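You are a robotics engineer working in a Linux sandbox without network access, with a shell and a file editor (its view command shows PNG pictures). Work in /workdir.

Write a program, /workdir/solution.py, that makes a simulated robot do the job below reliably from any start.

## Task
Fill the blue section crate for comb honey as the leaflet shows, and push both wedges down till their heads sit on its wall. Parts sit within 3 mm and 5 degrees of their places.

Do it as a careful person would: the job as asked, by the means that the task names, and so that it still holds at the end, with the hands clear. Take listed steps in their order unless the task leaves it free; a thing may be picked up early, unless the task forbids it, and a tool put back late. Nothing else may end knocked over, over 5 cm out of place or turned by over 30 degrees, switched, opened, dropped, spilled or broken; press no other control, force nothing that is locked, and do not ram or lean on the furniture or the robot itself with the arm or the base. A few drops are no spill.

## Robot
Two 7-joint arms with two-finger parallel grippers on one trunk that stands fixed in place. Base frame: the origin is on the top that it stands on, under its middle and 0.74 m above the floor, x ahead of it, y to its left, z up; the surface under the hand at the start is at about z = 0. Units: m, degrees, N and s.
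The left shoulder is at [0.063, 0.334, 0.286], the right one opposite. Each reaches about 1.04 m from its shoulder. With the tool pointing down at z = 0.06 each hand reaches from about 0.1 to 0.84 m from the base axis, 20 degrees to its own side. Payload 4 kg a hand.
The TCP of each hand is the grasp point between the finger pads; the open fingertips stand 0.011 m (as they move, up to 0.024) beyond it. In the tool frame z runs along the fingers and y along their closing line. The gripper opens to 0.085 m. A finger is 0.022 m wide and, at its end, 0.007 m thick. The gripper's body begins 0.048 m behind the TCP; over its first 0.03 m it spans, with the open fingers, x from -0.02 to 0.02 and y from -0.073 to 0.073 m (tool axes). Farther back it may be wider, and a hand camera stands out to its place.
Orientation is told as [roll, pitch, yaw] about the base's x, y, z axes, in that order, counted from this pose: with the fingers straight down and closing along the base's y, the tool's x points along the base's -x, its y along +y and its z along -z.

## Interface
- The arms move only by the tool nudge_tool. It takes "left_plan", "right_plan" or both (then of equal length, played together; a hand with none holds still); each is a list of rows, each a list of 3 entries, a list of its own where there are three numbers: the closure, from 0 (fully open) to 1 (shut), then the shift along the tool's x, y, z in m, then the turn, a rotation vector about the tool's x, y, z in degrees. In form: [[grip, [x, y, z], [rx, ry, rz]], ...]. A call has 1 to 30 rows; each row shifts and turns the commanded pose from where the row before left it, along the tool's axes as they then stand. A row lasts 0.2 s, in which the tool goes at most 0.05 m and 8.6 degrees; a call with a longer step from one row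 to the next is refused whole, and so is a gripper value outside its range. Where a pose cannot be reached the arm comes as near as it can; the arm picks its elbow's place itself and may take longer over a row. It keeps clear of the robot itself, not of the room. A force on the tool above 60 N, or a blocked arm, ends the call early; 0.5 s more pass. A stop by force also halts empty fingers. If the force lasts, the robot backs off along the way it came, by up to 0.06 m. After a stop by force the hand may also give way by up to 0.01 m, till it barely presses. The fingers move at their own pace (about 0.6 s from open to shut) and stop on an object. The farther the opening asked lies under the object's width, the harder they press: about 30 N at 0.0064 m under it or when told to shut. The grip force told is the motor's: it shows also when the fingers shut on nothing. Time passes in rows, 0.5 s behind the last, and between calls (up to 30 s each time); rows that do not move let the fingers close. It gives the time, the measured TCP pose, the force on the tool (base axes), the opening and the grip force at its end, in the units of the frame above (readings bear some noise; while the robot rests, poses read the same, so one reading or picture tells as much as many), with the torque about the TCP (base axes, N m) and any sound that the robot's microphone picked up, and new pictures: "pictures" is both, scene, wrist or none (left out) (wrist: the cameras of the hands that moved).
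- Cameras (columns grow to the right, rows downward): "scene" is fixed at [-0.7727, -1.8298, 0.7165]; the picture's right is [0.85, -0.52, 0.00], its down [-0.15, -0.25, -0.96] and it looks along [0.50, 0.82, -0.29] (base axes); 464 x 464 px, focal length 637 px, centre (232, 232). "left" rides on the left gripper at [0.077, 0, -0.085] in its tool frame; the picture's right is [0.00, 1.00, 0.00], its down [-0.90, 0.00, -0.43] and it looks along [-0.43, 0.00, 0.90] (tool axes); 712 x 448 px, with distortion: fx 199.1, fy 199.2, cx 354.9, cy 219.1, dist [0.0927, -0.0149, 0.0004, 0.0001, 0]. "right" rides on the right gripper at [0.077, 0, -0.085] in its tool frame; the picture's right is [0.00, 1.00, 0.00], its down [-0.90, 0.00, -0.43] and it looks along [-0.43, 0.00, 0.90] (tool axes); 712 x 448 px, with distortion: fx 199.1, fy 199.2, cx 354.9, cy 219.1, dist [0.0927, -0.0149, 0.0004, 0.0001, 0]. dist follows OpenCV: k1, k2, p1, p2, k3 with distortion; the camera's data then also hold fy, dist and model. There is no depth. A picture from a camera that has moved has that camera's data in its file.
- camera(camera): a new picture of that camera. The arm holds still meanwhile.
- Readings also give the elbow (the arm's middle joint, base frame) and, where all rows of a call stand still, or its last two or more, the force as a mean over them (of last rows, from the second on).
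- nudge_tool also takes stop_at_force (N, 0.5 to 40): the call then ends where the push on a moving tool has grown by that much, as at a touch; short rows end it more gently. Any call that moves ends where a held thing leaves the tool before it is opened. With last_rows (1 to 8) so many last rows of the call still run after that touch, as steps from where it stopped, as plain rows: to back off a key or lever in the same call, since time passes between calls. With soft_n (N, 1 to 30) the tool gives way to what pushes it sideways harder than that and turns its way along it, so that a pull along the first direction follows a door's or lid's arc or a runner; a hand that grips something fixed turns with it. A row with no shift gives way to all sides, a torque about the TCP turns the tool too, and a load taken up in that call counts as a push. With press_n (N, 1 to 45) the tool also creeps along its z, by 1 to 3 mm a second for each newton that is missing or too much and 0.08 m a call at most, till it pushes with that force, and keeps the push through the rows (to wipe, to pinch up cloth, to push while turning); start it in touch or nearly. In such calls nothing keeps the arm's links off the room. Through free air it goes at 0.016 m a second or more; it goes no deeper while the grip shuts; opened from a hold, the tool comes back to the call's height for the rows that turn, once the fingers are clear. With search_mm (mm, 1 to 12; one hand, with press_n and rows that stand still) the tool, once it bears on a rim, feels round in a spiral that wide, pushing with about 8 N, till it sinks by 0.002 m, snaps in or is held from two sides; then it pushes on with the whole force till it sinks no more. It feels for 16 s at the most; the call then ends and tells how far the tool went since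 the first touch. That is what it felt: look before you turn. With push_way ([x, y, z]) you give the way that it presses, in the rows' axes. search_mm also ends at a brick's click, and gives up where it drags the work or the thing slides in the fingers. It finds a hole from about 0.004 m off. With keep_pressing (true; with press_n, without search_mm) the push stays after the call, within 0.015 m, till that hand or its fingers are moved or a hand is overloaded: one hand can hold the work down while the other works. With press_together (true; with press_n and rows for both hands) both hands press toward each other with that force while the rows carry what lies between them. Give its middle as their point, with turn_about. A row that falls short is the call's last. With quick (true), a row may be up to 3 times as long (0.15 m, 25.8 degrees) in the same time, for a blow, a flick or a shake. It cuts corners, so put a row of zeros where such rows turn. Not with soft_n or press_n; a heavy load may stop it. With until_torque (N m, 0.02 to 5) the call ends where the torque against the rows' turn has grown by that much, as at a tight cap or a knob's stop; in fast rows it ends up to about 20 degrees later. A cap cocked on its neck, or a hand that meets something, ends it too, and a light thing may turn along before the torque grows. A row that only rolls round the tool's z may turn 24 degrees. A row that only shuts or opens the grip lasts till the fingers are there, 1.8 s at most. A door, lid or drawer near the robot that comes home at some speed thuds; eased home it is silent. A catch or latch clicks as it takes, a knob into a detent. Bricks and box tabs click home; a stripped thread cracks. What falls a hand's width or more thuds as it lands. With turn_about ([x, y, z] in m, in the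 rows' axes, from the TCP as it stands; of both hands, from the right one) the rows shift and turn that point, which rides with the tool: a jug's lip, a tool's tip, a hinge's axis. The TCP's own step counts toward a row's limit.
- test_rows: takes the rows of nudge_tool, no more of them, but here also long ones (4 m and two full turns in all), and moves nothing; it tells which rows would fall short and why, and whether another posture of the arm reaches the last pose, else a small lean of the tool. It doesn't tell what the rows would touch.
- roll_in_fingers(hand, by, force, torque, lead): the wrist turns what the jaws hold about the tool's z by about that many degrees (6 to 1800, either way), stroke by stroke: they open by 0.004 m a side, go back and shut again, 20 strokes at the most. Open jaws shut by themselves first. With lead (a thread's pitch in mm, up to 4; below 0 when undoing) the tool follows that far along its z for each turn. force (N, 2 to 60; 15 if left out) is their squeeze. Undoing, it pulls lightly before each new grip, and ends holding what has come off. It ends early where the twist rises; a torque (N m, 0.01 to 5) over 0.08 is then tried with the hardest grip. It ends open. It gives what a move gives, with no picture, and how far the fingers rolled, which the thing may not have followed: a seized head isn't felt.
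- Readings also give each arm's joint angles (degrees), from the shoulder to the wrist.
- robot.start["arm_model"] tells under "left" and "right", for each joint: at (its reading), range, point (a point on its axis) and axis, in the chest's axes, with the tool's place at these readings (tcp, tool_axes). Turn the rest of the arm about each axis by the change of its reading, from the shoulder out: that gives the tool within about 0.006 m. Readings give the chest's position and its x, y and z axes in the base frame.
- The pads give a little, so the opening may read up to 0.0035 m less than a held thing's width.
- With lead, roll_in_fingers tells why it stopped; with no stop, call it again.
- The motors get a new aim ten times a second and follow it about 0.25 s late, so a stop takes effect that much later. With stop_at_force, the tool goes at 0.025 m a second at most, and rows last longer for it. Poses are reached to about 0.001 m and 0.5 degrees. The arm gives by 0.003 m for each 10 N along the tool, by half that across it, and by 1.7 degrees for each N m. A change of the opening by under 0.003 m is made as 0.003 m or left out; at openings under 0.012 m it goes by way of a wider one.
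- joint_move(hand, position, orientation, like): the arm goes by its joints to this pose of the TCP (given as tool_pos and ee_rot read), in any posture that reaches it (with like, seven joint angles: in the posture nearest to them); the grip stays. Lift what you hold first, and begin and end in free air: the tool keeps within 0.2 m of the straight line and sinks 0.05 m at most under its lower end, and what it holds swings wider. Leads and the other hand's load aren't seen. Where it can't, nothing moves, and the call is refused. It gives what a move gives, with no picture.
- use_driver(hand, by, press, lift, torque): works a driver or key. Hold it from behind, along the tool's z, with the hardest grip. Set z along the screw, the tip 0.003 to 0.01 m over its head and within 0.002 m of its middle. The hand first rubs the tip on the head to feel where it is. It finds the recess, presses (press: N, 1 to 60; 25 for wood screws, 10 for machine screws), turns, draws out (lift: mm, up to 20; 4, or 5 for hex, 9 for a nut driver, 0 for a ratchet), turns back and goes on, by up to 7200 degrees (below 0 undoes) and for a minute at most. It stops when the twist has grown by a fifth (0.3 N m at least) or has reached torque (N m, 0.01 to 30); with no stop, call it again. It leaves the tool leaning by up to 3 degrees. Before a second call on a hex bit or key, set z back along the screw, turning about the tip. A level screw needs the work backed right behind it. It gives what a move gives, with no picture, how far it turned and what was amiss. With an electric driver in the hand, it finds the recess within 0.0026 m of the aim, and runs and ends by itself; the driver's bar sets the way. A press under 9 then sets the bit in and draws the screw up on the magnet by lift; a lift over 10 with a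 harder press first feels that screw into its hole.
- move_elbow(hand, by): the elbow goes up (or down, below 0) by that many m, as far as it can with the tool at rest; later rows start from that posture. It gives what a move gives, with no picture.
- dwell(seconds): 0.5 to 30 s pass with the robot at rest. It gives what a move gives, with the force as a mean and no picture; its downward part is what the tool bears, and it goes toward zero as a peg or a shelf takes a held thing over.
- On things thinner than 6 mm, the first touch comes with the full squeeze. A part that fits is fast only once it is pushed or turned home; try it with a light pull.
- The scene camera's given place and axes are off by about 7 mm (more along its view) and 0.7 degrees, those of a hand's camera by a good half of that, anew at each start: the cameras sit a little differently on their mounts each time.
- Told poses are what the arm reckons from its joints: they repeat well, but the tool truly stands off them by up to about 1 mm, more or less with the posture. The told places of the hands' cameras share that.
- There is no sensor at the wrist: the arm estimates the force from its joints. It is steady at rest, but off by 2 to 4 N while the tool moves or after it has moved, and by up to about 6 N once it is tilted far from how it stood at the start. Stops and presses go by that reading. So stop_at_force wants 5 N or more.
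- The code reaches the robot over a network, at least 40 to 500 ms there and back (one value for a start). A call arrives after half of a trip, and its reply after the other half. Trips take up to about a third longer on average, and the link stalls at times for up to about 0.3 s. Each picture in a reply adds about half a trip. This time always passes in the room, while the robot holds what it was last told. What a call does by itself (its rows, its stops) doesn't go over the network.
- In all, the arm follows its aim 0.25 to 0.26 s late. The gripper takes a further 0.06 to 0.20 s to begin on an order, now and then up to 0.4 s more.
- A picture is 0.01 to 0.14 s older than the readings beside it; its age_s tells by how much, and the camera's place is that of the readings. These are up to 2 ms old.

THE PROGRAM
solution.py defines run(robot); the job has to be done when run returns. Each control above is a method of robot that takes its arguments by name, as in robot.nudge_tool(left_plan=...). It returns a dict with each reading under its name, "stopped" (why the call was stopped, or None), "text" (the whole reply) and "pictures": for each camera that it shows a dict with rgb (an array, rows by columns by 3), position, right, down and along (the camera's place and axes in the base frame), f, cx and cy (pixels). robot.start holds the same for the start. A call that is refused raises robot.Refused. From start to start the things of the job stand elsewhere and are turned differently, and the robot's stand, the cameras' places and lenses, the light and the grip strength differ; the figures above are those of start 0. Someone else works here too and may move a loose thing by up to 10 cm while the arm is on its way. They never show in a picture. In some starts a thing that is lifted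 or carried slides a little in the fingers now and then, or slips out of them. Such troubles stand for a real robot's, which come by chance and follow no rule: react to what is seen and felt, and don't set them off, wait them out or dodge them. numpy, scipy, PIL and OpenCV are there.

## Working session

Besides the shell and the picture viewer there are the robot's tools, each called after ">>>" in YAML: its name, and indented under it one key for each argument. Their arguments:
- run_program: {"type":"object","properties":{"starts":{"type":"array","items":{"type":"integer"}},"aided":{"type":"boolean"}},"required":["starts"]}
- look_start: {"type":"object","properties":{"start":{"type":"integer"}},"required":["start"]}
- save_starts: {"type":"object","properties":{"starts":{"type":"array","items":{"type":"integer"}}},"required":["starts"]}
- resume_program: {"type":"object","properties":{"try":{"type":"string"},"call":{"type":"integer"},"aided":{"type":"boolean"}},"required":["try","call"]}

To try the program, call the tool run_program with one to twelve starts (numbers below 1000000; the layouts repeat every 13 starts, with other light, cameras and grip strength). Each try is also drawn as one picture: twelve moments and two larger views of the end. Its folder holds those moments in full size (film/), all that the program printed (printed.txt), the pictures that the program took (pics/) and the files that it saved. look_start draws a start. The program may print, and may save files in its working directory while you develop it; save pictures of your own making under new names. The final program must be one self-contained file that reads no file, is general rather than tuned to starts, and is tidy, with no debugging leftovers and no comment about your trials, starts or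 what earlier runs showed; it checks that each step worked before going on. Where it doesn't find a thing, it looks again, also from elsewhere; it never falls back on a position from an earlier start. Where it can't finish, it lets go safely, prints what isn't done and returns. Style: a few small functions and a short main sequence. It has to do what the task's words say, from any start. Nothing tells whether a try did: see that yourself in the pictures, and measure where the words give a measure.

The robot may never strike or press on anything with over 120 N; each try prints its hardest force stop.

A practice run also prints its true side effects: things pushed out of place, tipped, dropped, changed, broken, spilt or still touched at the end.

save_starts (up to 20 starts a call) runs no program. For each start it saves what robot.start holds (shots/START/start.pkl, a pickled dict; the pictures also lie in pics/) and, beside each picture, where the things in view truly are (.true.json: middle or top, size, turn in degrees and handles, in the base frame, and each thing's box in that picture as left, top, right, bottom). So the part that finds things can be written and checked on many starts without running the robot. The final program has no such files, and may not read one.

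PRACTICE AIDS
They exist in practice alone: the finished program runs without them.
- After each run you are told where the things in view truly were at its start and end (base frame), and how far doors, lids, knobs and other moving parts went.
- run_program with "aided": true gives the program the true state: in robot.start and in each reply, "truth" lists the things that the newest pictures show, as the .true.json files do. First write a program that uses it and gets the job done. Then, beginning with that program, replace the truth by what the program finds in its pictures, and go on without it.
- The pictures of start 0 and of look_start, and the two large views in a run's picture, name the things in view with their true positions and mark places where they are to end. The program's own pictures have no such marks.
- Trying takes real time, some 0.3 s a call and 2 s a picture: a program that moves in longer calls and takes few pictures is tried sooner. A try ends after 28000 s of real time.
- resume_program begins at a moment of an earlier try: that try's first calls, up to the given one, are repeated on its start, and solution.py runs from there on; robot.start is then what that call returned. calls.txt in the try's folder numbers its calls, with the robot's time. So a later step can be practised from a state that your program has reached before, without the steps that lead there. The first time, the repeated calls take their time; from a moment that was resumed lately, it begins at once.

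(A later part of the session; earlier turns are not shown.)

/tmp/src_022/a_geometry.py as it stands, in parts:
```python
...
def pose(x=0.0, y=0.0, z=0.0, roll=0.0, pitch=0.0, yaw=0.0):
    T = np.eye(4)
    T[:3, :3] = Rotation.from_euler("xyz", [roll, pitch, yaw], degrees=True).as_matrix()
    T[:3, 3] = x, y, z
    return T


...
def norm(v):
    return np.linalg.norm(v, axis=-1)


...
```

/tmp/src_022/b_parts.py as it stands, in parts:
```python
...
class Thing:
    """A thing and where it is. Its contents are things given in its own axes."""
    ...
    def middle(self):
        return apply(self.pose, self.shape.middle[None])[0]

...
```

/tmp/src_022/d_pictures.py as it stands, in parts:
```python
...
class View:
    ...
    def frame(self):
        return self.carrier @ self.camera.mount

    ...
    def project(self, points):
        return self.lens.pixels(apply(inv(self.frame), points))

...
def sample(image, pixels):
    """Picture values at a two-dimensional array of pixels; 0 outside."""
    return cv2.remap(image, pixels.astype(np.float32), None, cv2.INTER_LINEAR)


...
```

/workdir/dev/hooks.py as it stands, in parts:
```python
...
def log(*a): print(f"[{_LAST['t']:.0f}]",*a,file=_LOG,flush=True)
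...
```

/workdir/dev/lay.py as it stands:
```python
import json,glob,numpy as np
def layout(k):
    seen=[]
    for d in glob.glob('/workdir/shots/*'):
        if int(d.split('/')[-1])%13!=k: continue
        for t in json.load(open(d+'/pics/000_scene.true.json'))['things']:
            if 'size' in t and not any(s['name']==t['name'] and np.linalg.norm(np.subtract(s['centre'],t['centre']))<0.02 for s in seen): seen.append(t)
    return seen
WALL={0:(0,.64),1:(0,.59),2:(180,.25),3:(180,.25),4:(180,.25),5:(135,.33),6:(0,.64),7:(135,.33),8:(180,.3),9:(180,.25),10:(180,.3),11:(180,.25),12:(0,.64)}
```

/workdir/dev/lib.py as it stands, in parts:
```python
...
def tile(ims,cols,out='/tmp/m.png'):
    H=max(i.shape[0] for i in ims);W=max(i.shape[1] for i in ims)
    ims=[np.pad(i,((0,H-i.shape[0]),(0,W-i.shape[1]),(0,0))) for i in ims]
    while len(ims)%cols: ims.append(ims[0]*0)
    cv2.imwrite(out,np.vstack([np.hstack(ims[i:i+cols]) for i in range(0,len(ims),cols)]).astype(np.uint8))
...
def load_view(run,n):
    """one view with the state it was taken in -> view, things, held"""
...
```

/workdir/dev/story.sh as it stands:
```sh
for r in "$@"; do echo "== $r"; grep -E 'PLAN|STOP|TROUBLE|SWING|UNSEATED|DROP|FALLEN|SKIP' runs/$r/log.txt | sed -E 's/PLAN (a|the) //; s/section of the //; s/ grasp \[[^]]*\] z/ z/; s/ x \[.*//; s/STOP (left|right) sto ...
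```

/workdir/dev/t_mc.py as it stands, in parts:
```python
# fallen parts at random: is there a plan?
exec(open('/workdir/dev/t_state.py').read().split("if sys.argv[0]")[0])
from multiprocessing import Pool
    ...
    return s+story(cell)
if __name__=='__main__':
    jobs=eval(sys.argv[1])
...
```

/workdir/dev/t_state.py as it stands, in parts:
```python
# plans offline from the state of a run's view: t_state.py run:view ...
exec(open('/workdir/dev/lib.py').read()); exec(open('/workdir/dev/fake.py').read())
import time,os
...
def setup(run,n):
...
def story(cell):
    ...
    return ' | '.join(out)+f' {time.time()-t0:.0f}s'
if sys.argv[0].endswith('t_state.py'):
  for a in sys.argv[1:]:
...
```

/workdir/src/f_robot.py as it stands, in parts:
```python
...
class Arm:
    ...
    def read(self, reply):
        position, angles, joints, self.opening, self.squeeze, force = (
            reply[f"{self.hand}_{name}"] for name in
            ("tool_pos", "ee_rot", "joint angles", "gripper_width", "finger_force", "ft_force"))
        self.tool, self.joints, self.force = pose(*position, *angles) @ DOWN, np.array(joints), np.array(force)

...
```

```bash
cd /workdir; bash dev/story.sh 023_start13 023_start14 023_start15 023_start16 023_start17 023_start18 023_start19 023_start21 023_start24 | grep -v "PLAN back\|PLAN front"
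```

```text
== 023_start13
[69] separator [0. 0.011 0.013] w3 right effort 8.7 part [0.238 -0.697 0.011] z [0.342 0. -0.94]
[138] back row [-0.054 0.037 0.005] w48 right effort 13.8 part [0.01 -0.211 0.] z [-0.342 0. -0.94]
[248] back row [0.054 0.037 0.005] w48 left effort 10.0 part [0.192 -0.138 0.] z [-0.342 0. -0.94]
[319] front row [-0.054 -0.015 0.005] w48 right effort 5.7 part [0.283 -0.156 0.] z [0. 0. -1.]
[411] front row [0.054 -0.015 0.005] w48 left effort 4.4 part [0.094 -0.151 0.] z [-0.342 0. -0.94]
[481] follower [0. -0.044 0.005] w10 right effort 5.1 part [0.288 -0.688 0.011] z [0.174 0. -0.985]
[524] DROP follower [0.319 -0.574 0.204]
[526] TROUBLE the follower slipped out
[614] FALLEN follower v110 [0.307 -0.601 0.034] up [0.001 0.907 0.421] low 0.0011
[614] follower [0. -0.044 0.005] w56 right effort 8.7 part [0.358 -0.568 0.006] z [-0. -0.342 -0.94]
[690] wedge [0.065 -0.06 0.023] w20 right effort 10.0 part [0.123 -0.542 0.011] z [-0.342 0. -0.94]
[768] wedge [-0.065 -0.06 0.023] w24 right effort 3.8 part [0.119 -0.612 0.011] z [0. 0. -1.]
[806] DROP wedge [0.211 -0.612 0.168]
[809] TROUBLE the wedge slipped out
[886] FALLEN wedge v153 [0.237 -0.561 0.01] up [0.022 1. 0.005] low 0.0002
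[886] PLAN push [0.27 -0.555 0.001] [-0.04 -0.002 0.] right z [-0.433 0.25 -0.866]
[970] PLAN pushed [0.237 -0.561 0.01] expected [0.208 -0.553 0.01] now [0.208 -0.553 0.01]
[970] PLAN none wedge [0.208 -0.553 0.01]
[970] TROUBLE no hand can take the wedge
[1057] PLAN none wedge [0.208 -0.553 0.01]
[1057] TROUBLE no hand can take the wedge
[1088] SKIP a wedge
== 023_start14
[165] separator [0. 0.011 0.013] w3 left effort 4.5 part [0.18 -0.211 0.011] z [0. 0. -1.]
[203] DROP separator [0.163 -0.201 0.207]
[207] TROUBLE the separator slipped out
[359] FALLEN separator v30 [0.119 -0.203 0.007] up [-0.002 -0.989 0.148] low 0.0001
[359] TROUBLE no hand can take the separator
[359] PLAN none separator [0.119 -0.203 0.007]
[359] TROUBLE no hand can take the separator
[458] PLAN none separator [0.119 -0.204 0.007]
[458] TROUBLE no hand can take the separator
[473] SKIP the separator
[547] back row [-0.054 0.037 0.005] w48 left effort 14.7 part [0.039 0.225 -0.] z [-0.643 0. -0.766]
[622] TROUBLE no free way for the right arm
[681] back row [0.054 0.037 0.005] w48 left effort 12.0 part [-0.001 0.095 0.001] z [-0.5 0. -0.866]
[751] TROUBLE no free way for the right arm
[803] front row [0.054 -0.015 0.005] w48 left effort 10.6 part [0.217 0.392 -0.001] z [-0.342 0. -0.94]
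[903] front row [-0.054 -0.015 0.005] w48 right effort 2.6 part [0.23 0.27 -0.] z [0. 0. -1.]
[992] follower [0. -0.044 0.005] w10 left effort 2.1 part [0.228 -0.198 0.009] z [0. 0. -1.]
[1031] DROP follower [0.209 -0.162 0.213]
[1035] TROUBLE the follower slipped out
[1178] FALLEN follower v120 [0.129 -0.223 0.03] up [0.006 -0.929 -0.371] low 0.0003
[1178] PLAN none follower [0.129 -0.223 0.03]
[1178] PLAN push [0.179 -0.416 0.001] [-0.009 0.039 0.] right z [-0.433 0.25 -0.866]
[1342] FALLEN follower v133 [0.129 -0.223 0.03] up [0.005 -0.929 -0.371] low 0.0004
[1342] PLAN none follower [0.129 -0.223 0.03]
[1342] TROUBLE no hand can take the follower
[1428] PLAN none follower [0.13 -0.223 0.03]
[1428] PLAN push [0.159 -0.42 0.002] [-0.005 0.04 0.] right z [-0.433 0.25 -0.866]
[1586] FALLEN follower v155 [0.13 -0.223 0.03] up [0.004 -0.929 -0.371] low 0.0008
[1586] PLAN none follower [0.13 -0.223 0.03]
[1586] PLAN push [0.183 -0.416 0.002] [-0.01 0.039 0.] right z [-0.433 0.25 -0.866]
[1746] FALLEN follower v168 [0.13 -0.223 0.03] up [-0.002 0.929 -0.37] low 0.0008
[1746] PLAN none follower [0.13 -0.223 0.03]
[1746] TROUBLE no hand can take the follower
[1758] SKIP the follower
[1832] wedge [-0.065 -0.06 0.023] w24 left effort 10.8 part [0.001 -0.212 0.009] z [0. 0. -1.]
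[1915] wedge [0.065 -0.06 0.023] w24 left effort 3.0 part [0.029 -0.147 0.01] z [0. 0. -1.]
[1954] DROP wedge [0.052 -0.113 0.162]
[1957] TROUBLE the wedge slipped out
[2105] FALLEN wedge v204 None
[2166] FALLEN wedge v208 [0.072 -0.108 0.02] up [-0.972 -0.233 0.036] low 0.0058
[2166] PLAN none wedge [0.072 -0.108 0.02]
[2166] TROUBLE no hand can take the wedge
[2264] PLAN none wedge [0.071 -0.108 0.019]
[2264] TROUBLE no hand can take the wedge
[2276] SKIP a wedge
== 023_start15
[83] separator [0. 0.011 0.013] w3 left effort 5.6 part [0.177 0.803 0.01] z [-0.174 0. -0.985]
[166] back row [-0.054 0.037 0.005] w48 left effort 8.8 part [0.054 0.167 -0.001] z [0.5 0. -0.866]
[281] back row [0.054 0.037 0.005] w48 left effort 3.4 part [0.344 0.485 -0.001] z [-0.174 0. -0.985]
[384] front row [-0.054 -0.015 0.005] w48 right effort 5.7 part [0.195 0.231 -0.001] z [0.5 0. -0.866]
[479] front row [0.054 -0.015 0.005] w48 left effort 5.3 part [0.35 0.272 -0.001] z [0.174 0. -0.985]
[581] follower [0. -0.044 0.005] w10 left effort 2.7 part [0.128 0.807 0.01] z [0. 0. -1.]
[616] DROP follower [0.127 0.807 0.196]
[620] TROUBLE the follower slipped out
[688] follower [0. -0.044 0.005] w10 left effort 4.7 part [0.129 0.82 0.01] z [-0.342 0. -0.94]
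[771] wedge [-0.065 -0.06 0.023] w24 left effort 2.3 part [0.365 0.649 0.009] z [0. 0.174 -0.985]
[811] DROP wedge [0.317 0.444 0.165]
[815] TROUBLE the wedge slipped out
[916] FALLEN wedge v137 None
[942] FALLEN wedge v141 None
[972] FALLEN wedge v145 None
[1041] FALLEN wedge v149 None
[1041] TROUBLE can't find the wedge
[1139] FALLEN wedge v162 None
[1166] FALLEN wedge v166 None
[1196] FALLEN wedge v170 None
[1265] FALLEN wedge v174 None
[1265] TROUBLE can't find the wedge
[1274] SKIP a wedge
[1336] wedge [0.065 -0.06 0.023] w24 left effort 0.3 part [0.37 0.718 0.009] z [0. 0. -1.]
== 023_start16
[71] separator [0. 0.011 0.013] w3 left effort 5.0 part [0.227 -0.002 0.01] z [0. 0. -1.]
[108] DROP separator [0.239 -0.137 0.164]
[111] TROUBLE the separator slipped out
[231] FALLEN separator v26 [0.251 -0.076 0.023] up [0. 0.804 0.595] low -0.0006
[231] stop [0.293 -0.018 0.009] w3 right effort 21.1 part [0.273 -0.096 0.001] z [0.5 -0. -0.866]
[316] separator [0. 0.011 0.013] w3 left effort 5.2 part [0.227 -0.003 0.009] z [0. 0. -1.]
[385] back row [-0.054 0.037 0.005] w48 right effort 15.5 part [0.293 -0.519 -0.] z [0.643 0. -0.766]
[473] back row [0.054 0.037 0.005] w48 right effort 6.9 part [0.374 -0.312 -0.001] z [-0.342 0. -0.94]
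[564] front row [-0.054 -0.015 0.005] w48 right effort 15.1 part [0.049 -0.482 -0.001] z [0.5 0. -0.866]
[646] front row [0.054 -0.015 0.005] w48 right effort 6.0 part [0.108 -0.637 -0.] z [0. 0. -1.]
[716] follower [0. -0.044 0.005] w10 left effort 1.6 part [0.178 0.006 0.009] z [-0.174 0. -0.985]
[745] DROP follower [0.231 -0.127 0.216]
[748] TROUBLE the follower slipped out
[860] FALLEN follower v133 [0.34 -0.146 0.014] up [-0.001 -0.991 0.133] low 0.0000
[860] TROUBLE no hand can take the follower
[860] PLAN none follower [0.34 -0.146 0.014]
[860] TROUBLE no hand can take the follower
[926] PLAN none follower [0.34 -0.146 0.014]
[926] TROUBLE no hand can take the follower
[932] SKIP the follower
[986] wedge [-0.065 -0.06 0.023] w24 right effort 3.2 part [0.372 -0.008 0.01] z [0. 0.174 -0.985]
[1014] DROP wedge [0.346 -0.161 0.181]
[1017] TROUBLE the wedge slipped out
[1126] FALLEN wedge v166 [0.321 -0.216 0.024] up [0.091 0.993 0.074] low 0.0137
[1126] wedge [0.065 -0.06 0.023] w24 left effort 0.2 part [0.373 -0.078 0.01] z [0. 0. -1.]
[1189] UNSEATED wedge 0.0 0.0 0.0 0.0 0.0 0.0
[1189] TROUBLE a wedge doesn't stay in its place
[1306] FALLEN wedge v191 [0.262 -0.234 0.042] up [-0.222 -0.181 -0.958] low -0.0012
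[1306] PLAN none wedge [0.262 -0.234 0.042]
[1306] TROUBLE no hand can take the wedge
[1392] PLAN none wedge [0.262 -0.234 0.041]
[1392] TROUBLE no hand can take the wedge
[1416] SKIP a wedge
[1468] stop [0.037 0.049 0.123] w24 left effort 7.1 part [0.344 -0.183 0.021] z [0. -0.985 -0.174]
[1553] wedge [0.065 -0.06 0.023] w24 left effort 17.0 part [0.157 -0.26 0.124] z [-0. -0.174 -0.985]
[1568] TROUBLE the wedge isn't where it was
[1635] wedge [0.065 -0.06 0.023] w24 left effort 13.4 part [0.156 -0.261 0.115] z [-0. -0.174 -0.985]
== 023_start17
[78] separator [0. 0.011 0.013] w3 left effort 7.1 part [0.18 -0.062 0.011] z [0. 0. -1.]
[156] back row [0.054 0.037 0.005] w48 right effort 11.2 part [0.21 -0.562 0.] z [-0.5 0. -0.866]
[271] back row [-0.054 0.037 0.005] w48 right effort 8.8 part [0.068 -0.468 0.001] z [0.5 0. -0.866]
[371] front row [-0.054 -0.015 0.005] w48 right effort 5.4 part [0.372 -0.55 0.001] z [0.342 0. -0.94]
[460] front row [0.054 -0.015 0.005] w48 left effort 3.7 part [0.361 -0.284 0.] z [-0.174 0. -0.985]
[540] follower [0. -0.044 0.005] w10 left effort 3.3 part [0.132 -0.046 0.01] z [-0.174 0. -0.985]
[568] DROP follower [0.181 -0.143 0.213]
[571] TROUBLE the follower slipped out
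[688] FALLEN follower v106 None
[742] FALLEN follower v110 None
[798] FALLEN follower v114 [0.107 -0.111 0.043] up [-0.345 0.938 -0.041] low 0.0009
[798] stop [0.549 -0.094 0.006] w56 left effort 10.4 part [0.173 -0.125 0.046] z [0. -0.985 -0.174]
[886] follower [0. -0.044 0.005] w56 right effort 12.4 part [0.273 0.215 0.005] z [-0. -0.643 -0.766]
[982] wedge [-0.065 -0.06 0.023] w24 right effort 2.9 part [0.355 -0.046 0.011] z [0. 0.174 -0.985]
[1020] DROP wedge [0.326 -0.298 0.17]
[1023] TROUBLE the wedge slipped out
[1129] FALLEN wedge v157 [0.318 -0.308 0.011] up [-0.007 -1. 0.005] low 0.0009
[1129] PLAN push [0.31 -0.332 0.002] [0.005 0.04 0.] right z [-0.25 0.433 -0.866]
[1150] STOP(the force on the tool )
[1216] PLAN pushed [0.318 -0.308 0.011] expected [0.317 -0.285 0.01] now [0.317 -0.285 0.01]
[1216] wedge [0.065 -0.06 0.023] w24 left effort 0.4 part [0.319 -0.105 0.011] z [0. 0. -1.]
[1276] stop [0.159 -0.181 0.009] w24 right effort 2.6 part [0.358 -0.284 0.01] z [-0. 0.985 0.174]
[1370] wedge [-0.065 -0.06 0.023] w24 right effort 10.9 part [0.381 -0.17 0.01] z [0. 0.866 -0.5]
== 023_start18
[69] separator [0. 0.011 0.013] w3 left effort 2.7 part [0.627 0.498 0.011] z [0. 0. -1.]
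[138] back row [-0.054 0.037 0.005] w48 left effort 1.1 part [0.384 0.251 0.001] z [0. 0. -1.]
[207] back row [0.054 0.037 0.005] w48 left effort 1.1 part [0.35 0.064 0.] z [0. 0. -1.]
[284] front row [0.054 -0.015 0.005] w48 left effort 3.4 part [0.418 -0.049 0.] z [0. 0. -1.]
[364] front row [-0.054 -0.015 0.005] w48 left effort 2.5 part [0.507 0.348 0.] z [0. 0. -1.]
[442] follower [0. -0.044 0.005] w10 left effort 0.6 part [0.584 0.524 0.01] z [0. 0. -1.]
[477] DROP follower [0.604 0.482 0.206]
[481] TROUBLE the follower slipped out
[560] FALLEN follower v106 [0.533 0.553 0.03] up [-0.003 0.933 -0.361] low 0.0014
[560] stop [-0.008 0.043 0.119] w56 left effort 5.6 part [0.586 0.521 0.055] z [0. -0.866 0.5]
[644] follower [0. -0.044 0.005] w10 left effort 16.3 part [0.551 0.203 0.119] z [0.5 0. -0.866]
[732] wedge [-0.065 -0.06 0.023] w24 left effort 0.4 part [0.635 0.374 0.011] z [0. 0. -1.]
[771] DROP wedge [0.506 0.196 0.179]
[774] TROUBLE the wedge slipped out
[862] FALLEN wedge v151 [0.461 0.322 0.011] up [0.028 -1. -0.002] low 0.0003
[862] PLAN push [0.452 0.298 0.001] [0.005 0.04 0.] right z [0. 0.5 -0.866]
[889] STOP(the force on the tool )
[951] PLAN pushed [0.461 0.322 0.011] expected [0.464 0.33 0.011] now [0.464 0.33 0.011]
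[951] wedge [0.065 -0.06 0.023] w24 left effort 0.3 part [0.696 0.41 0.01] z [0. 0. -1.]
[1019] stop [0.071 -0.018 0.123] w24 left effort 0.4 part [0.504 0.333 0.011] z [-0. 1. 0.]
[1111] wedge [-0.065 -0.06 0.023] w24 right effort 13.1 part [0.649 0.214 0.124] z [0. 0.5 -0.866]
== 023_start19
[73] separator [0. 0.011 0.013] w3 left effort 2.8 part [0.262 -0.186 0.01] z [0. 0. -1.]
[116] DROP separator [0.259 -0.047 0.166]
[120] TROUBLE the separator slipped out
[248] FALLEN separator v26 [0.258 -0.045 0.112] up [-0.002 -0.002 1.] low 0.0746
[248] separator [0. 0.011 0.013] w3 right effort 0.2 part [0.258 -0.045 0.075] z [0. 0. -1.]
[339] back row [-0.054 0.037 0.005] w48 right effort 6.0 part [0.086 0.209 -0.001] z [0. 0. -1.]
[428] back row [0.054 0.037 0.005] w48 right effort 2.9 part [0.061 0.108 -0.001] z [0. 0. -1.]
[466] STOP(the held thing left th)
[466] TROUBLE the section slipped out
[587] FALLEN section v81 [0.095 0.21 0.023] up [-0.001 1. 0.002] low -0.0008
[587] TROUBLE no hand can take the section
[587] back row [0.054 0.037 0.005] w48 right effort 5.3 part [0.191 0.349 0.] z [0.174 0. -0.985]
[684] front row [0.054 -0.015 0.005] w48 left effort 3.9 part [0.322 0.332 0.001] z [0. 0. -1.]
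[758] stop [0.404 -0.103 0.055] w3 right effort 16.7 part [0.084 0.157 0.023] z [-0.766 -0.643 -0.]
[787] TROUBLE no free way for the right arm
[875] stop [0.256 -0.021 0.053] w3 left effort 20.1 part [0.084 0.157 0.023] z [0.643 -0.766 0.]
[974] front row [-0.054 -0.015 0.005] w48 right effort 2.5 part [0.221 0.277 0.001] z [0. 0. -1.]
[1052] follower [0. -0.044 0.005] w10 right effort 0.9 part [0.309 -0.199 0.01] z [0. 0. -1.]
[1077] DROP follower [0.346 -0.079 0.215]
[1080] TROUBLE the follower slipped out
[1199] FALLEN follower v169 None
[1251] FALLEN follower v173 None
[1303] FALLEN follower v177 None
[1340] FALLEN follower v181 None
[1340] TROUBLE can't find the follower
[1463] FALLEN follower v194 None
[1516] FALLEN follower v198 None
[1569] FALLEN follower v202 None
[1604] FALLEN follower v206 None
[1604] TROUBLE can't find the follower
[1619] SKIP the follower
[1682] wedge [0.065 -0.06 0.023] w24 left effort 5.7 part [0.105 0.013 0.01] z [0. 0. -1.]
[1762] wedge [-0.065 -0.06 0.023] w24 left effort 5.2 part [0.099 -0.057 0.009] z [0. 0. -1.]
[1799] DROP wedge [0.11 -0.056 0.162]
[1802] TROUBLE the wedge slipped out
[1932] FALLEN wedge v242 [0.201 -0.043 0.01] up [0.006 -1. -0.012] low -0.0002
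[1932] stop [0.022 0.033 0.124] w24 left effort 6.0 part [0.194 -0.003 0.011] z [-0.342 0.94 -0.]
[2028] wedge [-0.065 -0.06 0.023] w24 left effort 22.9 part [0.227 0.083 0.124] z [0. 0.174 -0.985]
== 023_start21
[78] separator [0. 0.011 0.013] w3 left effort 3.3 part [0.136 0.801 0.01] z [0. 0. -1.]
[154] back row [0.054 0.037 0.005] w48 left effort 12.2 part [0.013 0.203 -0.001] z [0.342 0. -0.94]
[258] back row [-0.054 0.037 0.005] w48 left effort 5.4 part [0.009 0.489 -0.] z [-0.342 0. -0.94]
[352] front row [-0.054 -0.015 0.005] w48 right effort 7.7 part [0.256 0.283 -0.] z [0.5 0. -0.866]
[425] front row [0.054 -0.015 0.005] w48 left effort 2.9 part [0.326 0.46 -0.] z [0. 0. -1.]
[512] follower [0. -0.044 0.005] w10 left effort 2.5 part [0.086 0.8 0.01] z [0. 0. -1.]
[551] DROP follower [0.156 0.727 0.213]
[554] TROUBLE the follower slipped out
[646] FALLEN follower v106 [0.259 0.7 0.048] up [-0.328 0.821 -0.467] low 0.0025
[646] stop [0.025 0.073 0.119] w56 left effort 12.9 part [0.203 0.68 0.079] z [0. -0.643 0.766]
[716] follower [0. -0.044 0.005] w56 left effort 11.2 part [0.093 0.578 0.119] z [0. -0.766 -0.643]
[825] wedge [-0.065 -0.06 0.023] w24 left effort 2.3 part [0.339 0.685 0.01] z [0. 0.342 -0.94]
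[916] wedge [0.065 -0.06 0.023] w24 left effort 0.3 part [0.339 0.754 0.01] z [0. 0. -1.]
[956] DROP wedge [0.308 0.714 0.164]
[960] TROUBLE the wedge slipped out
[1048] FALLEN wedge v161 [0.245 0.704 0.01] up [0.022 -1. -0.007] low -0.0001
[1048] PLAN push [0.249 0.678 0.001] [-0.014 0.038 0.] left z [-0.5 0. -0.866]
[1150] PLAN pushed [0.245 0.704 0.01] expected [0.228 0.741 0.01] now [0.228 0.741 0.01]
[1150] wedge [0.065 -0.06 0.023] w24 left effort 19.5 part [0.265 0.759 0.01] z [-0. 0.985 -0.174]
[1246] STOP(the force on the tool )
== 023_start24
[78] separator [0. 0.011 0.013] w3 left effort 7.7 part [0.24 0.57 0.012] z [-0.342 0. -0.94]
[113] DROP separator [0.267 0.507 0.162]
[116] TROUBLE the separator slipped out
[202] FALLEN separator v26 [0.298 0.505 0.013] up [0. -1. -0.006] low 0.0118
[202] TROUBLE no hand can take the separator
[202] stop [0.114 -0.131 0.109] w74 left effort 4.0 part [0.261 0.506 0.014] z [0.174 0.985 -0.]
[284] separator [0. 0.011 0.013] w3 right effort 17.7 part [0.36 0.354 0.11] z [-0.174 0. -0.985]
[312] TROUBLE the grip missed the separator
[435] FALLEN separator v51 None
[435] FALLEN section v51 None
[493] FALLEN separator v55 None
[493] FALLEN section v55 None
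[560] FALLEN separator v59 None
[560] FALLEN section v59 None
[607] FALLEN separator v63 None
[607] FALLEN section v63 None
[680] FALLEN separator v67 None
[680] FALLEN section v67 None
[680] TROUBLE can't find the separator and the section
[814] FALLEN separator v80 None
[814] FALLEN section v80 None
[855] FALLEN separator v84 None
[855] FALLEN section v84 None
[928] FALLEN separator v88 None
[928] FALLEN section v88 None
[928] TROUBLE can't find the separator and the section
[959] SKIP the separator
[1057] FALLEN section v101 None
[1084] FALLEN section v105 None
[1141] FALLEN section v109 None
[1141] TROUBLE can't find the section
[1255] FALLEN section v122 None
[1284] FALLEN section v126 None
[1338] FALLEN section v130 None
[1338] TROUBLE can't find the section
[1355] SKIP a back row
[1409] back row [0.054 0.037 0.005] w48 right effort 6.7 part [0.076 0.193 -0.001] z [0.5 0. -0.866]
[1484] front row [0.054 -0.015 0.005] w48 right effort 3.4 part [0.396 0.171 -0.001] z [0.174 0. -0.985]
[1556] front row [-0.054 -0.015 0.005] w48 right effort 0.4 part [0.229 0.027 -0.001] z [0. 0. -1.]
[1625] follower [0. -0.044 0.005] w10 left effort 5.2 part [0.189 0.557 0.008] z [-0.174 0. -0.985]
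[1658] DROP follower [0.232 0.517 0.208]
[1661] TROUBLE the follower slipped out
[1741] FALLEN follower v202 [0.106 0.516 0.023] up [-0.131 0.966 -0.222] low 0.0013
[1741] PLAN none follower [0.106 0.516 0.023]
[1741] TROUBLE no hand can take the follower
[1809] PLAN none follower [0.106 0.515 0.025]
[1809] TROUBLE no hand can take the follower
[1818] SKIP the follower
```

```bash
cd /workdir && cat > dev/near.py <<'E'
# near.py cols run:last:x,y ... the two survey views up to 'last' that best show a spot, cropped
exec(open('/workdir/dev/lib.py').read())
ims=[]
for a in sys.argv[2:]:
    run,n,xy=a.split(':'); p=np.r_[[float(x) for x in xy.split(',')],0.03][None]; C=[]
    for i in range(int(n)-12,int(n)+1):
        v,th,_=load_view(run,i); px=v.project(p)
        if sample(v.free,px[None])[0,0]>0.9 and 60<px[0,0]<650 and 40<px[0,1]<410: C.append((norm(v.frame[:3,3]-p[0]),i,v,px[0]))
    for d,i,v,px in sorted(C,key=lambda c:c[0])[:2]:
        im=cv2.getRectSubPix(v.rgb[...,::-1].astype(np.uint8),(190,170),tuple(px.astype(float)))[::-1,::-1]
        im=cv2.resize(im,None,fx=2,fy=2,interpolation=cv2.INTER_CUBIC); cv2.putText(im,f'{run[-7:]}:{i}',(3,14),0,0.5,(255,255,255),1); ims.append(im)
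tile(ims,int(sys.argv[1]))
E
OMP_NUM_THREADS=1 python dev/near.py 4 023_start13:166:0.208,-0.553 023_start14:30:0.119,-0.203 023_start14:208:0.072,-0.108 023_start15:141:0.3,0.437 023_start16:133:0.34,-0.146 023_start19:173:0.425,-0.037 023_start24:202:0.106,0.516 023_start14:120:0.129,-0.223
```

```text
(no output)
```

View /tmp/m.png

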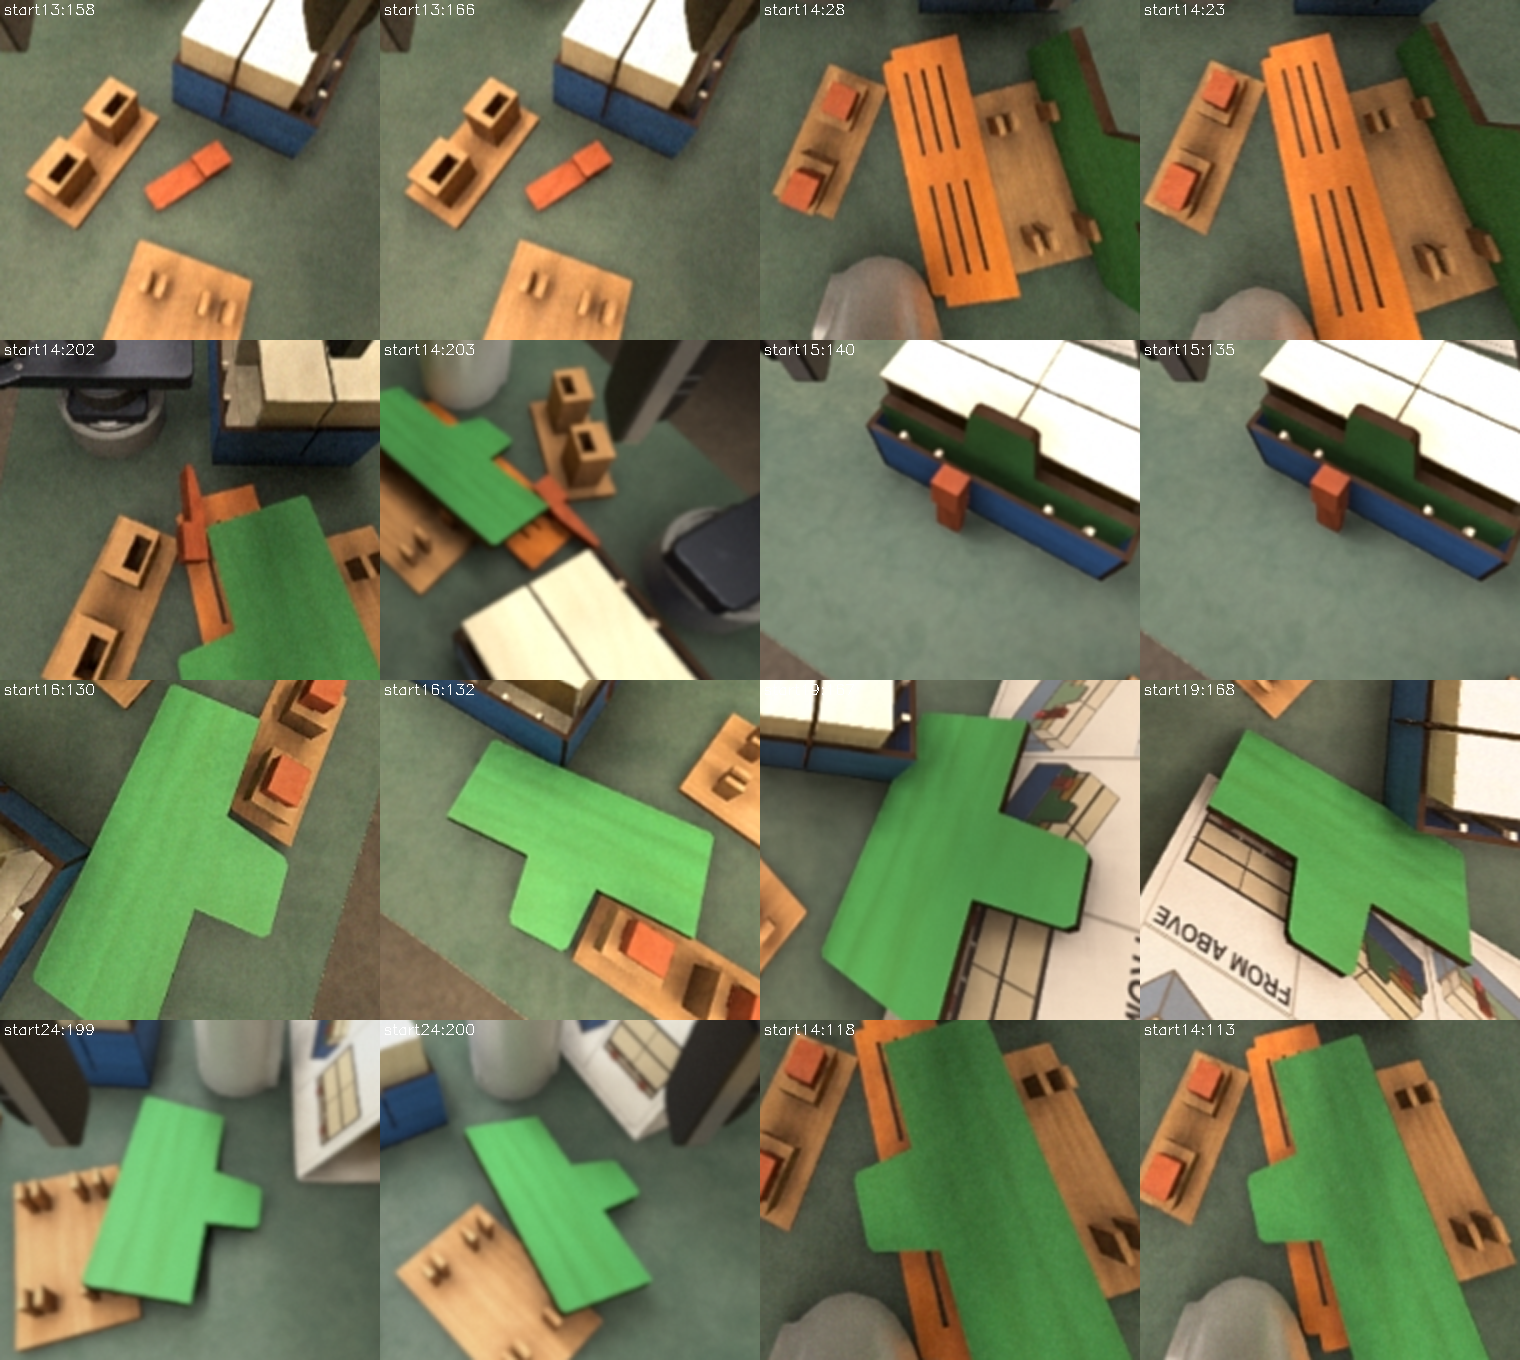

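```bash
cd /workdir && cat > dev/t_real.py <<'E'
# plans for the states in which parts really lay after drops
exec(open('/workdir/dev/t_state.py').read().split("if sys.argv[0]")[0])
from multiprocessing import Pool
import re,warnings; warnings.simplefilter('ignore')
def cases():
    for f in sorted(glob.glob('/workdir/runs/0[12]*/log.txt')):
        run=f.split('/')[-2]; seen=[]
        if run<'017': continue
        for m in re.finditer(r'FALLEN (\w+) v(\d+) \[([^\]]*)\]',open(f).read()):
            p=np.array(m[3].split(),float)
            if os.path.exists(f'/workdir/runs/{run}/v{int(m[2])+1:03d}.pkl') and not any(k==m[1] and norm(p-q)<0.01 for k,q in seen):
                seen.append((m[1],p)); yield run,int(m[2])+1,m[1],tuple(p)
def state(run,n,kind,p):
    cell=setup(run,n); t=min((x for x in cell.things if x.kind==kind),key=lambda x:norm(x.middle-p))
    assert norm(t.middle-p)<0.02
    for x in [x for x in cell.things if x.kind==kind and x is not t]: x.kind,x.contents='junk',(Thing(kind,np.eye(4)),)
    last=[q for q in cell.places if q.kind==kind and not q.part][-1]
    for q in cell.places[:cell.places.index(last)]: q.part=q.part or Thing(q.kind,q.pose)
    return cell,t
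def one(a):
    try: cell,t=state(*a)
    except Exception as e: return f'{a[:3]} skipped {e!r}'
    return f"{a[:3]} {t.middle.round(2)} up {t.pose[2,:3].round(1)}: "+story(cell)
if __name__=='__main__':
    C=list(cases()); print(len(C)); sel=eval(sys.argv[1]) if len(sys.argv)>1 else range(len(C))
    with Pool(2,maxtasksperchild=4) as p:
        for i,l in zip(sel,p.imap(one,[C[i] for i in sel])): print(i,l,flush=True)
E
export OMP_NUM_THREADS=1; python dev/t_real.py > /tmp/real.txt 2>&1; cat /tmp/real.txt
```

```text
Still running in the background as job /tmp/bash_jobs.1000/f9210b9f6d49 (pid 14946).
```

```bash
cat /tmp/real.txt; ls /tmp/bash_jobs.1000/f9210b9f6d49; cd /workdir; wc -l src/*.py
```

```text
71
0 ('018_start0', 27, 'separator') [ 0.21 -0.38  0.07] up [-0.4 -0.   0.9]: in r e10 w3 lean 8>30 3s
1 ('018_start0', 90, 'section') [ 0.37 -0.3   0.06] up [0.  0.5 0.8]: STOP z-0 l e11 w3 lean 8>40 | in l e4 w48 lean 10>10 26s
2 ('018_start0', 187, 'wedge') [ 0.13 -0.49  0.02] up [ 1.   0.  -0.2]: ** no hand can take the wedge 9s
3 ('018_start0', 218, 'wedge') [ 0.18 -0.66  0.01] up [-1. -0. -0.]: STOP z126 r e9 w20 lean 36>36 | in r e17 w20 lean 60>30 65s
4 ('018_start11', 68, 'wedge') [ 0.29 -0.37  0.02] up [-1.   0.1 -0. ]: in r e10 w20 lean 41>50 1s
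5 ('018_start11', 117, 'section') [0.08 0.19 0.05] up [-0. -0.  1.]: in r e2 w48 lean 1>0 1s
6 ('018_start11', 160, 'section') [0.23 0.03 0.05] up [ 0. -0.  1.]: in r e1 w48 lean 10>10 1s
7 ('018_start2', 59, 'section') [0.39 0.48 0.02] up [-0.  1.  0.]: STOP z-0 l e13 w3 lean 40>50 | in l e1 w48 lean 0>0 21s
8 ('018_start2', 160, 'wedge') [0.3  0.57 0.04] up [-0.  -0.1  1. ]: in l e1 w24 lean 1>10 0s
9 ('018_start4', 35, 'separator') [ 0.21 -0.08  0.05] up [-0.3 -0.8  0.5]: STOP z109 l e3 w74 lean 28>20 | in l e18 w3 lean 90>20 55s
10 ('018_start5', 181, 'wedge') [0.56 0.31 0.01] up [ 0. -1.  0.]: STOP z124 l e3 w24 lean 20>20 | in l e17 w24 lean 80>10 142s
11 ('018_start6', 27, 'separator') [ 0.18 -0.14  0.  ] up [ 0. -1. -0.]: STOP z109 l e5 w74 lean 0>0 | in l e14 w3 lean 90>0 85s
12 ('018_start6', 68, 'section') [0.23 0.05 0.14] up [-0.1 -0.2  1. ]: STOP z0 l e1 w48 lean 13>0 | in l e0 w48 lean 0>0 17s
13 ('018_start6', 178, 'wedge') [ 0.2  -0.02  0.01] up [-1. -0.  0.]: STOP z126 l e4 w20 lean 20>20 | in l e17 w20 lean 50>40 44s
14 ('018_start8', 126, 'follower') [0.21 0.81 0.11] up [-1.  0.  0.]: STOP z119 l e12 w10 lean 0>90 | in l e12 w56 lean 40>50 14s
15 ('018_start8', 159, 'wedge') [0.29 0.64 0.01] up [ 0. -1. -0.]: STOP z123 l e5 w24 lean 1>0 | in l e10 w24 lean 50>40 12s
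16 ('018_start9', 77, 'section') [ 0.34 -0.31  0.17] up [0. 0. 1.]: in r e6 w48 lean 20>20 3s
17 ('018_start9', 151, 'wedge') [ 0.21 -0.2   0.04] up [ 0.  -0.2  1. ]: in l e2 w24 lean 11>20 0s
18 ('018_start9', 189, 'wedge') [ 0.22 -0.04  0.01] up [ 1. -0.  0.]: ** no hand can take the wedge 212s
19 ('019_start1', 27, 'separator') [0.18 0.09 0.08] up [-0.  1.  0.]: STOP z109 r e6 w74 lean 20>20 | in l e18 w3 lean 90>20 140s
20 ('019_start1', 80, 'section') [0.09 0.19 0.06] up [-0.   0.6  0.8]: STOP z1 r e10 w48 lean 38>0 | in r e5 w48 lean 0>0 30s
21 ('019_start10', 27, 'separator') [0.19 0.51 0.08] up [ 0. -1.  0.]: STOP z108 l e9 w74 lean 10>10 | in l e15 w3 lean 90>10 46s
22 ('019_start10', 84, 'section') [0.27 0.41 0.06] up [0.  0.6 0.8]: STOP z-2 l e10 w3 lean 0>40 | in l e5 w48 lean 10>10 39s
23 ('019_start10', 205, 'wedge') [0.2  0.66 0.01] up [-0.  1. -0.]: STOP z124 l e2 w24 lean 9>10 | in r e10 w24 lean 40>50 52s
24 ('019_start11', 27, 'separator') [0.28 0.54 0.02] up [ 0.  -0.8  0.6]: STOP z10 l e14 w3 lean 61>40 | in l e8 w3 lean 20>20 27s
25 ('019_start11', 220, 'wedge') [0.27 0.41 0.01] up [-1.  0.  0.]: STOP z126 l e8 w20 lean 36>36 | in l e14 w20 lean 60>30 38s
26 ('019_start12', 31, 'separator') [ 0.28 -0.49  0.05] up [-0.  0.  1.]: in r e1 w3 lean 10>10 0s
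27 ('019_start12', 189, 'wedge') [ 0.16 -0.56  0.01] up [-0. -1. -0.]: push [10. -2.] | STOP z124 r e6 w24 lean 24>22 | in l e23 w24 lean 50>40 188s
28 ('019_start12', 240, 'wedge') [ 0.08 -0.57  0.01] up [-0. -1. -0.]: STOP z123 r e8 w24 lean 11>10 | in r e26 w20 lean 90>20 135s
29 ('019_start12', 255, 'wedge') [ 0.16 -0.33  0.11] up [0.  0.6 0.8]: in r e17 w20 lean 47>30 3s
30 ('019_start12', 269, 'wedge') [ 0.21 -0.38  0.01] up [0.  1.  0.2]: STOP z124 r e12 w24 lean 39>30 | in r e12 w24 lean 50>40 33s
31 ('019_start20', 38, 'separator') [0.7  0.36 0.03] up [-0.  -0.5  0.9]: in l e13 w3 lean 36>20 3s
32 ('019_start20', 172, 'wedge') skipped AssertionError()
33 ('019_start20', 185, 'wedge') [0.37 0.37 0.01] up [0.  1.  0.2]: ** no hand can take the wedge 14s
34 ('019_start3', 27, 'separator') [ 0.27 -0.08  0.04] up [ 0.3 -0.9 -0.1]: STOP z109 r e4 w74 lean 20>0 | in l e17 w3 lean 90>30 63s
35 ('019_start3', 177, 'wedge') [ 0.28 -0.14  0.01] up [ 0. -1. -0.]: STOP z123 l e5 w24 lean 1>0 | in r e12 w24 lean 40>50 27s
36 ('019_start4', 138, 'wedge') [ 0.31 -0.25  0.01] up [-0. -1. -0.]: STOP z124 r e9 w24 lean 28>28 | in r e12 w24 lean 30>60 51s
37 ('019_start4', 165, 'wedge') [0.28 0.04 0.01] up [-1. -0. -0.]: in r e18 w20 lean 20>70 3s
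38 ('019_start5', 91, 'section') [0.4  0.4  0.02] up [-0.  1.  0.]: STOP z1 r e11 w3 lean 50>40 | in l e2 w48 lean 0>0 25s
39 ('019_start9', 27, 'separator') [ 0.25 -0.26  0.09] up [-0.2 -0.   1. ]: in l e1 w3 lean 1>10 0s
40 ('019_start9', 188, 'wedge') [ 0.28 -0.84  0.16] up [ 0.  -1.  -0.3]: STOP z11 r e2 w24 lean 7>10 | in r e10 w24 lean 50>40 18s
41 ('020_start101', 75, 'section') [0.22 0.06 0.02] up [0. 1. 0.]: STOP z107 l e13 w3 lean 50>40 | in l e8 w48 lean 30>30 50s
42 ('020_start12', 130, 'follower') [ 0.24 -0.69  0.08] up [ 0. -0.  1.]: in r e3 w10 lean 10>10 0s
43 ('021_start207', 77, 'section') [ 0.06 -0.1   0.02] up [0. 1. 0.]: STOP z54 l e16 w3 lean 40>50 | in r e8 w48 lean 20>20 50s
44 ('021_start207', 154, 'wedge') [ 0.03 -0.56  0.01] up [ 0. -1. -0.]: STOP z8 r e5 w24 lean 20>20 | in l e20 w24 lean 50>40 151s
45 ('022_start1003', 27, 'wedge') [0.22 0.76 0.03] up [ 0.  -0.8  0.6]: in l e14 w24 lean 9>60 2s
46 ('022_start1006', 27, 'wedge') [0.74 0.34 0.04] up [0. 0. 1.]: in l e1 w24 lean 10>10 0s
47 ('022_start1006', 40, 'wedge') [0.79 0.37 0.01] up [-0.   1.   0.2]: STOP z123 l e2 w24 lean 19>10 | in l e10 w24 lean 40>50 9s
48 ('022_start1006', 44, 'section') [ 0.34 -0.1   0.02] up [-0.  1.  0.]: STOP z0 r e11 w3 lean 50>40 | in l e1 w48 lean 0>0 22s
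49 ('022_start1009', 27, 'wedge') [0.21 0.83 0.01] up [ 0. -1. -0.]: in l e27 w24 lean 2>90 2s
50 ('022_start306', 31, 'separator') [0.43 0.24 0.05] up [-0.4  0.9  0. ]: STOP z109 l e7 w74 lean 3>20 | in r e18 w3 lean 90>10 75s
51 ('023_start13', 111, 'follower') [ 0.31 -0.6   0.03] up [0.  0.9 0.4]: in r e9 w56 lean 45>20 1s
52 ('023_start13', 154, 'wedge') skipped AssertionError()
53 ('023_start14', 31, 'separator') [ 0.12 -0.2   0.01] up [-0.  -1.   0.1]: ** no hand can take the separator 10s
54 ('023_start14', 121, 'follower') skipped AssertionError()
55 ('023_start14', 209, 'wedge') [ 0.07 -0.11  0.02] up [-1.  -0.2  0. ]: ** no hand can take the wedge 9s
56 ('023_start16', 27, 'separator') [ 0.25 -0.08  0.02] up [0.  0.8 0.6]: STOP z9 r e21 w3 lean 59>30 | in l e5 w3 lean 0>0 26s
57 ('023_start16', 134, 'follower') [ 0.34 -0.15  0.01] up [-0.  -1.   0.1]: ** no hand can take the follower 3s
pid
stderr
stdout
waiter
  148 src/a_geometry.py
   97 src/b_parts.py
  135 src/c_arms.py
  155 src/d_pictures.py
  152 src/e_fitting.py
  144 src/ea_finding.py
  334 src/f_robot.py
  255 src/g_planning.py
  320 src/h_job.py
 1740 total
```

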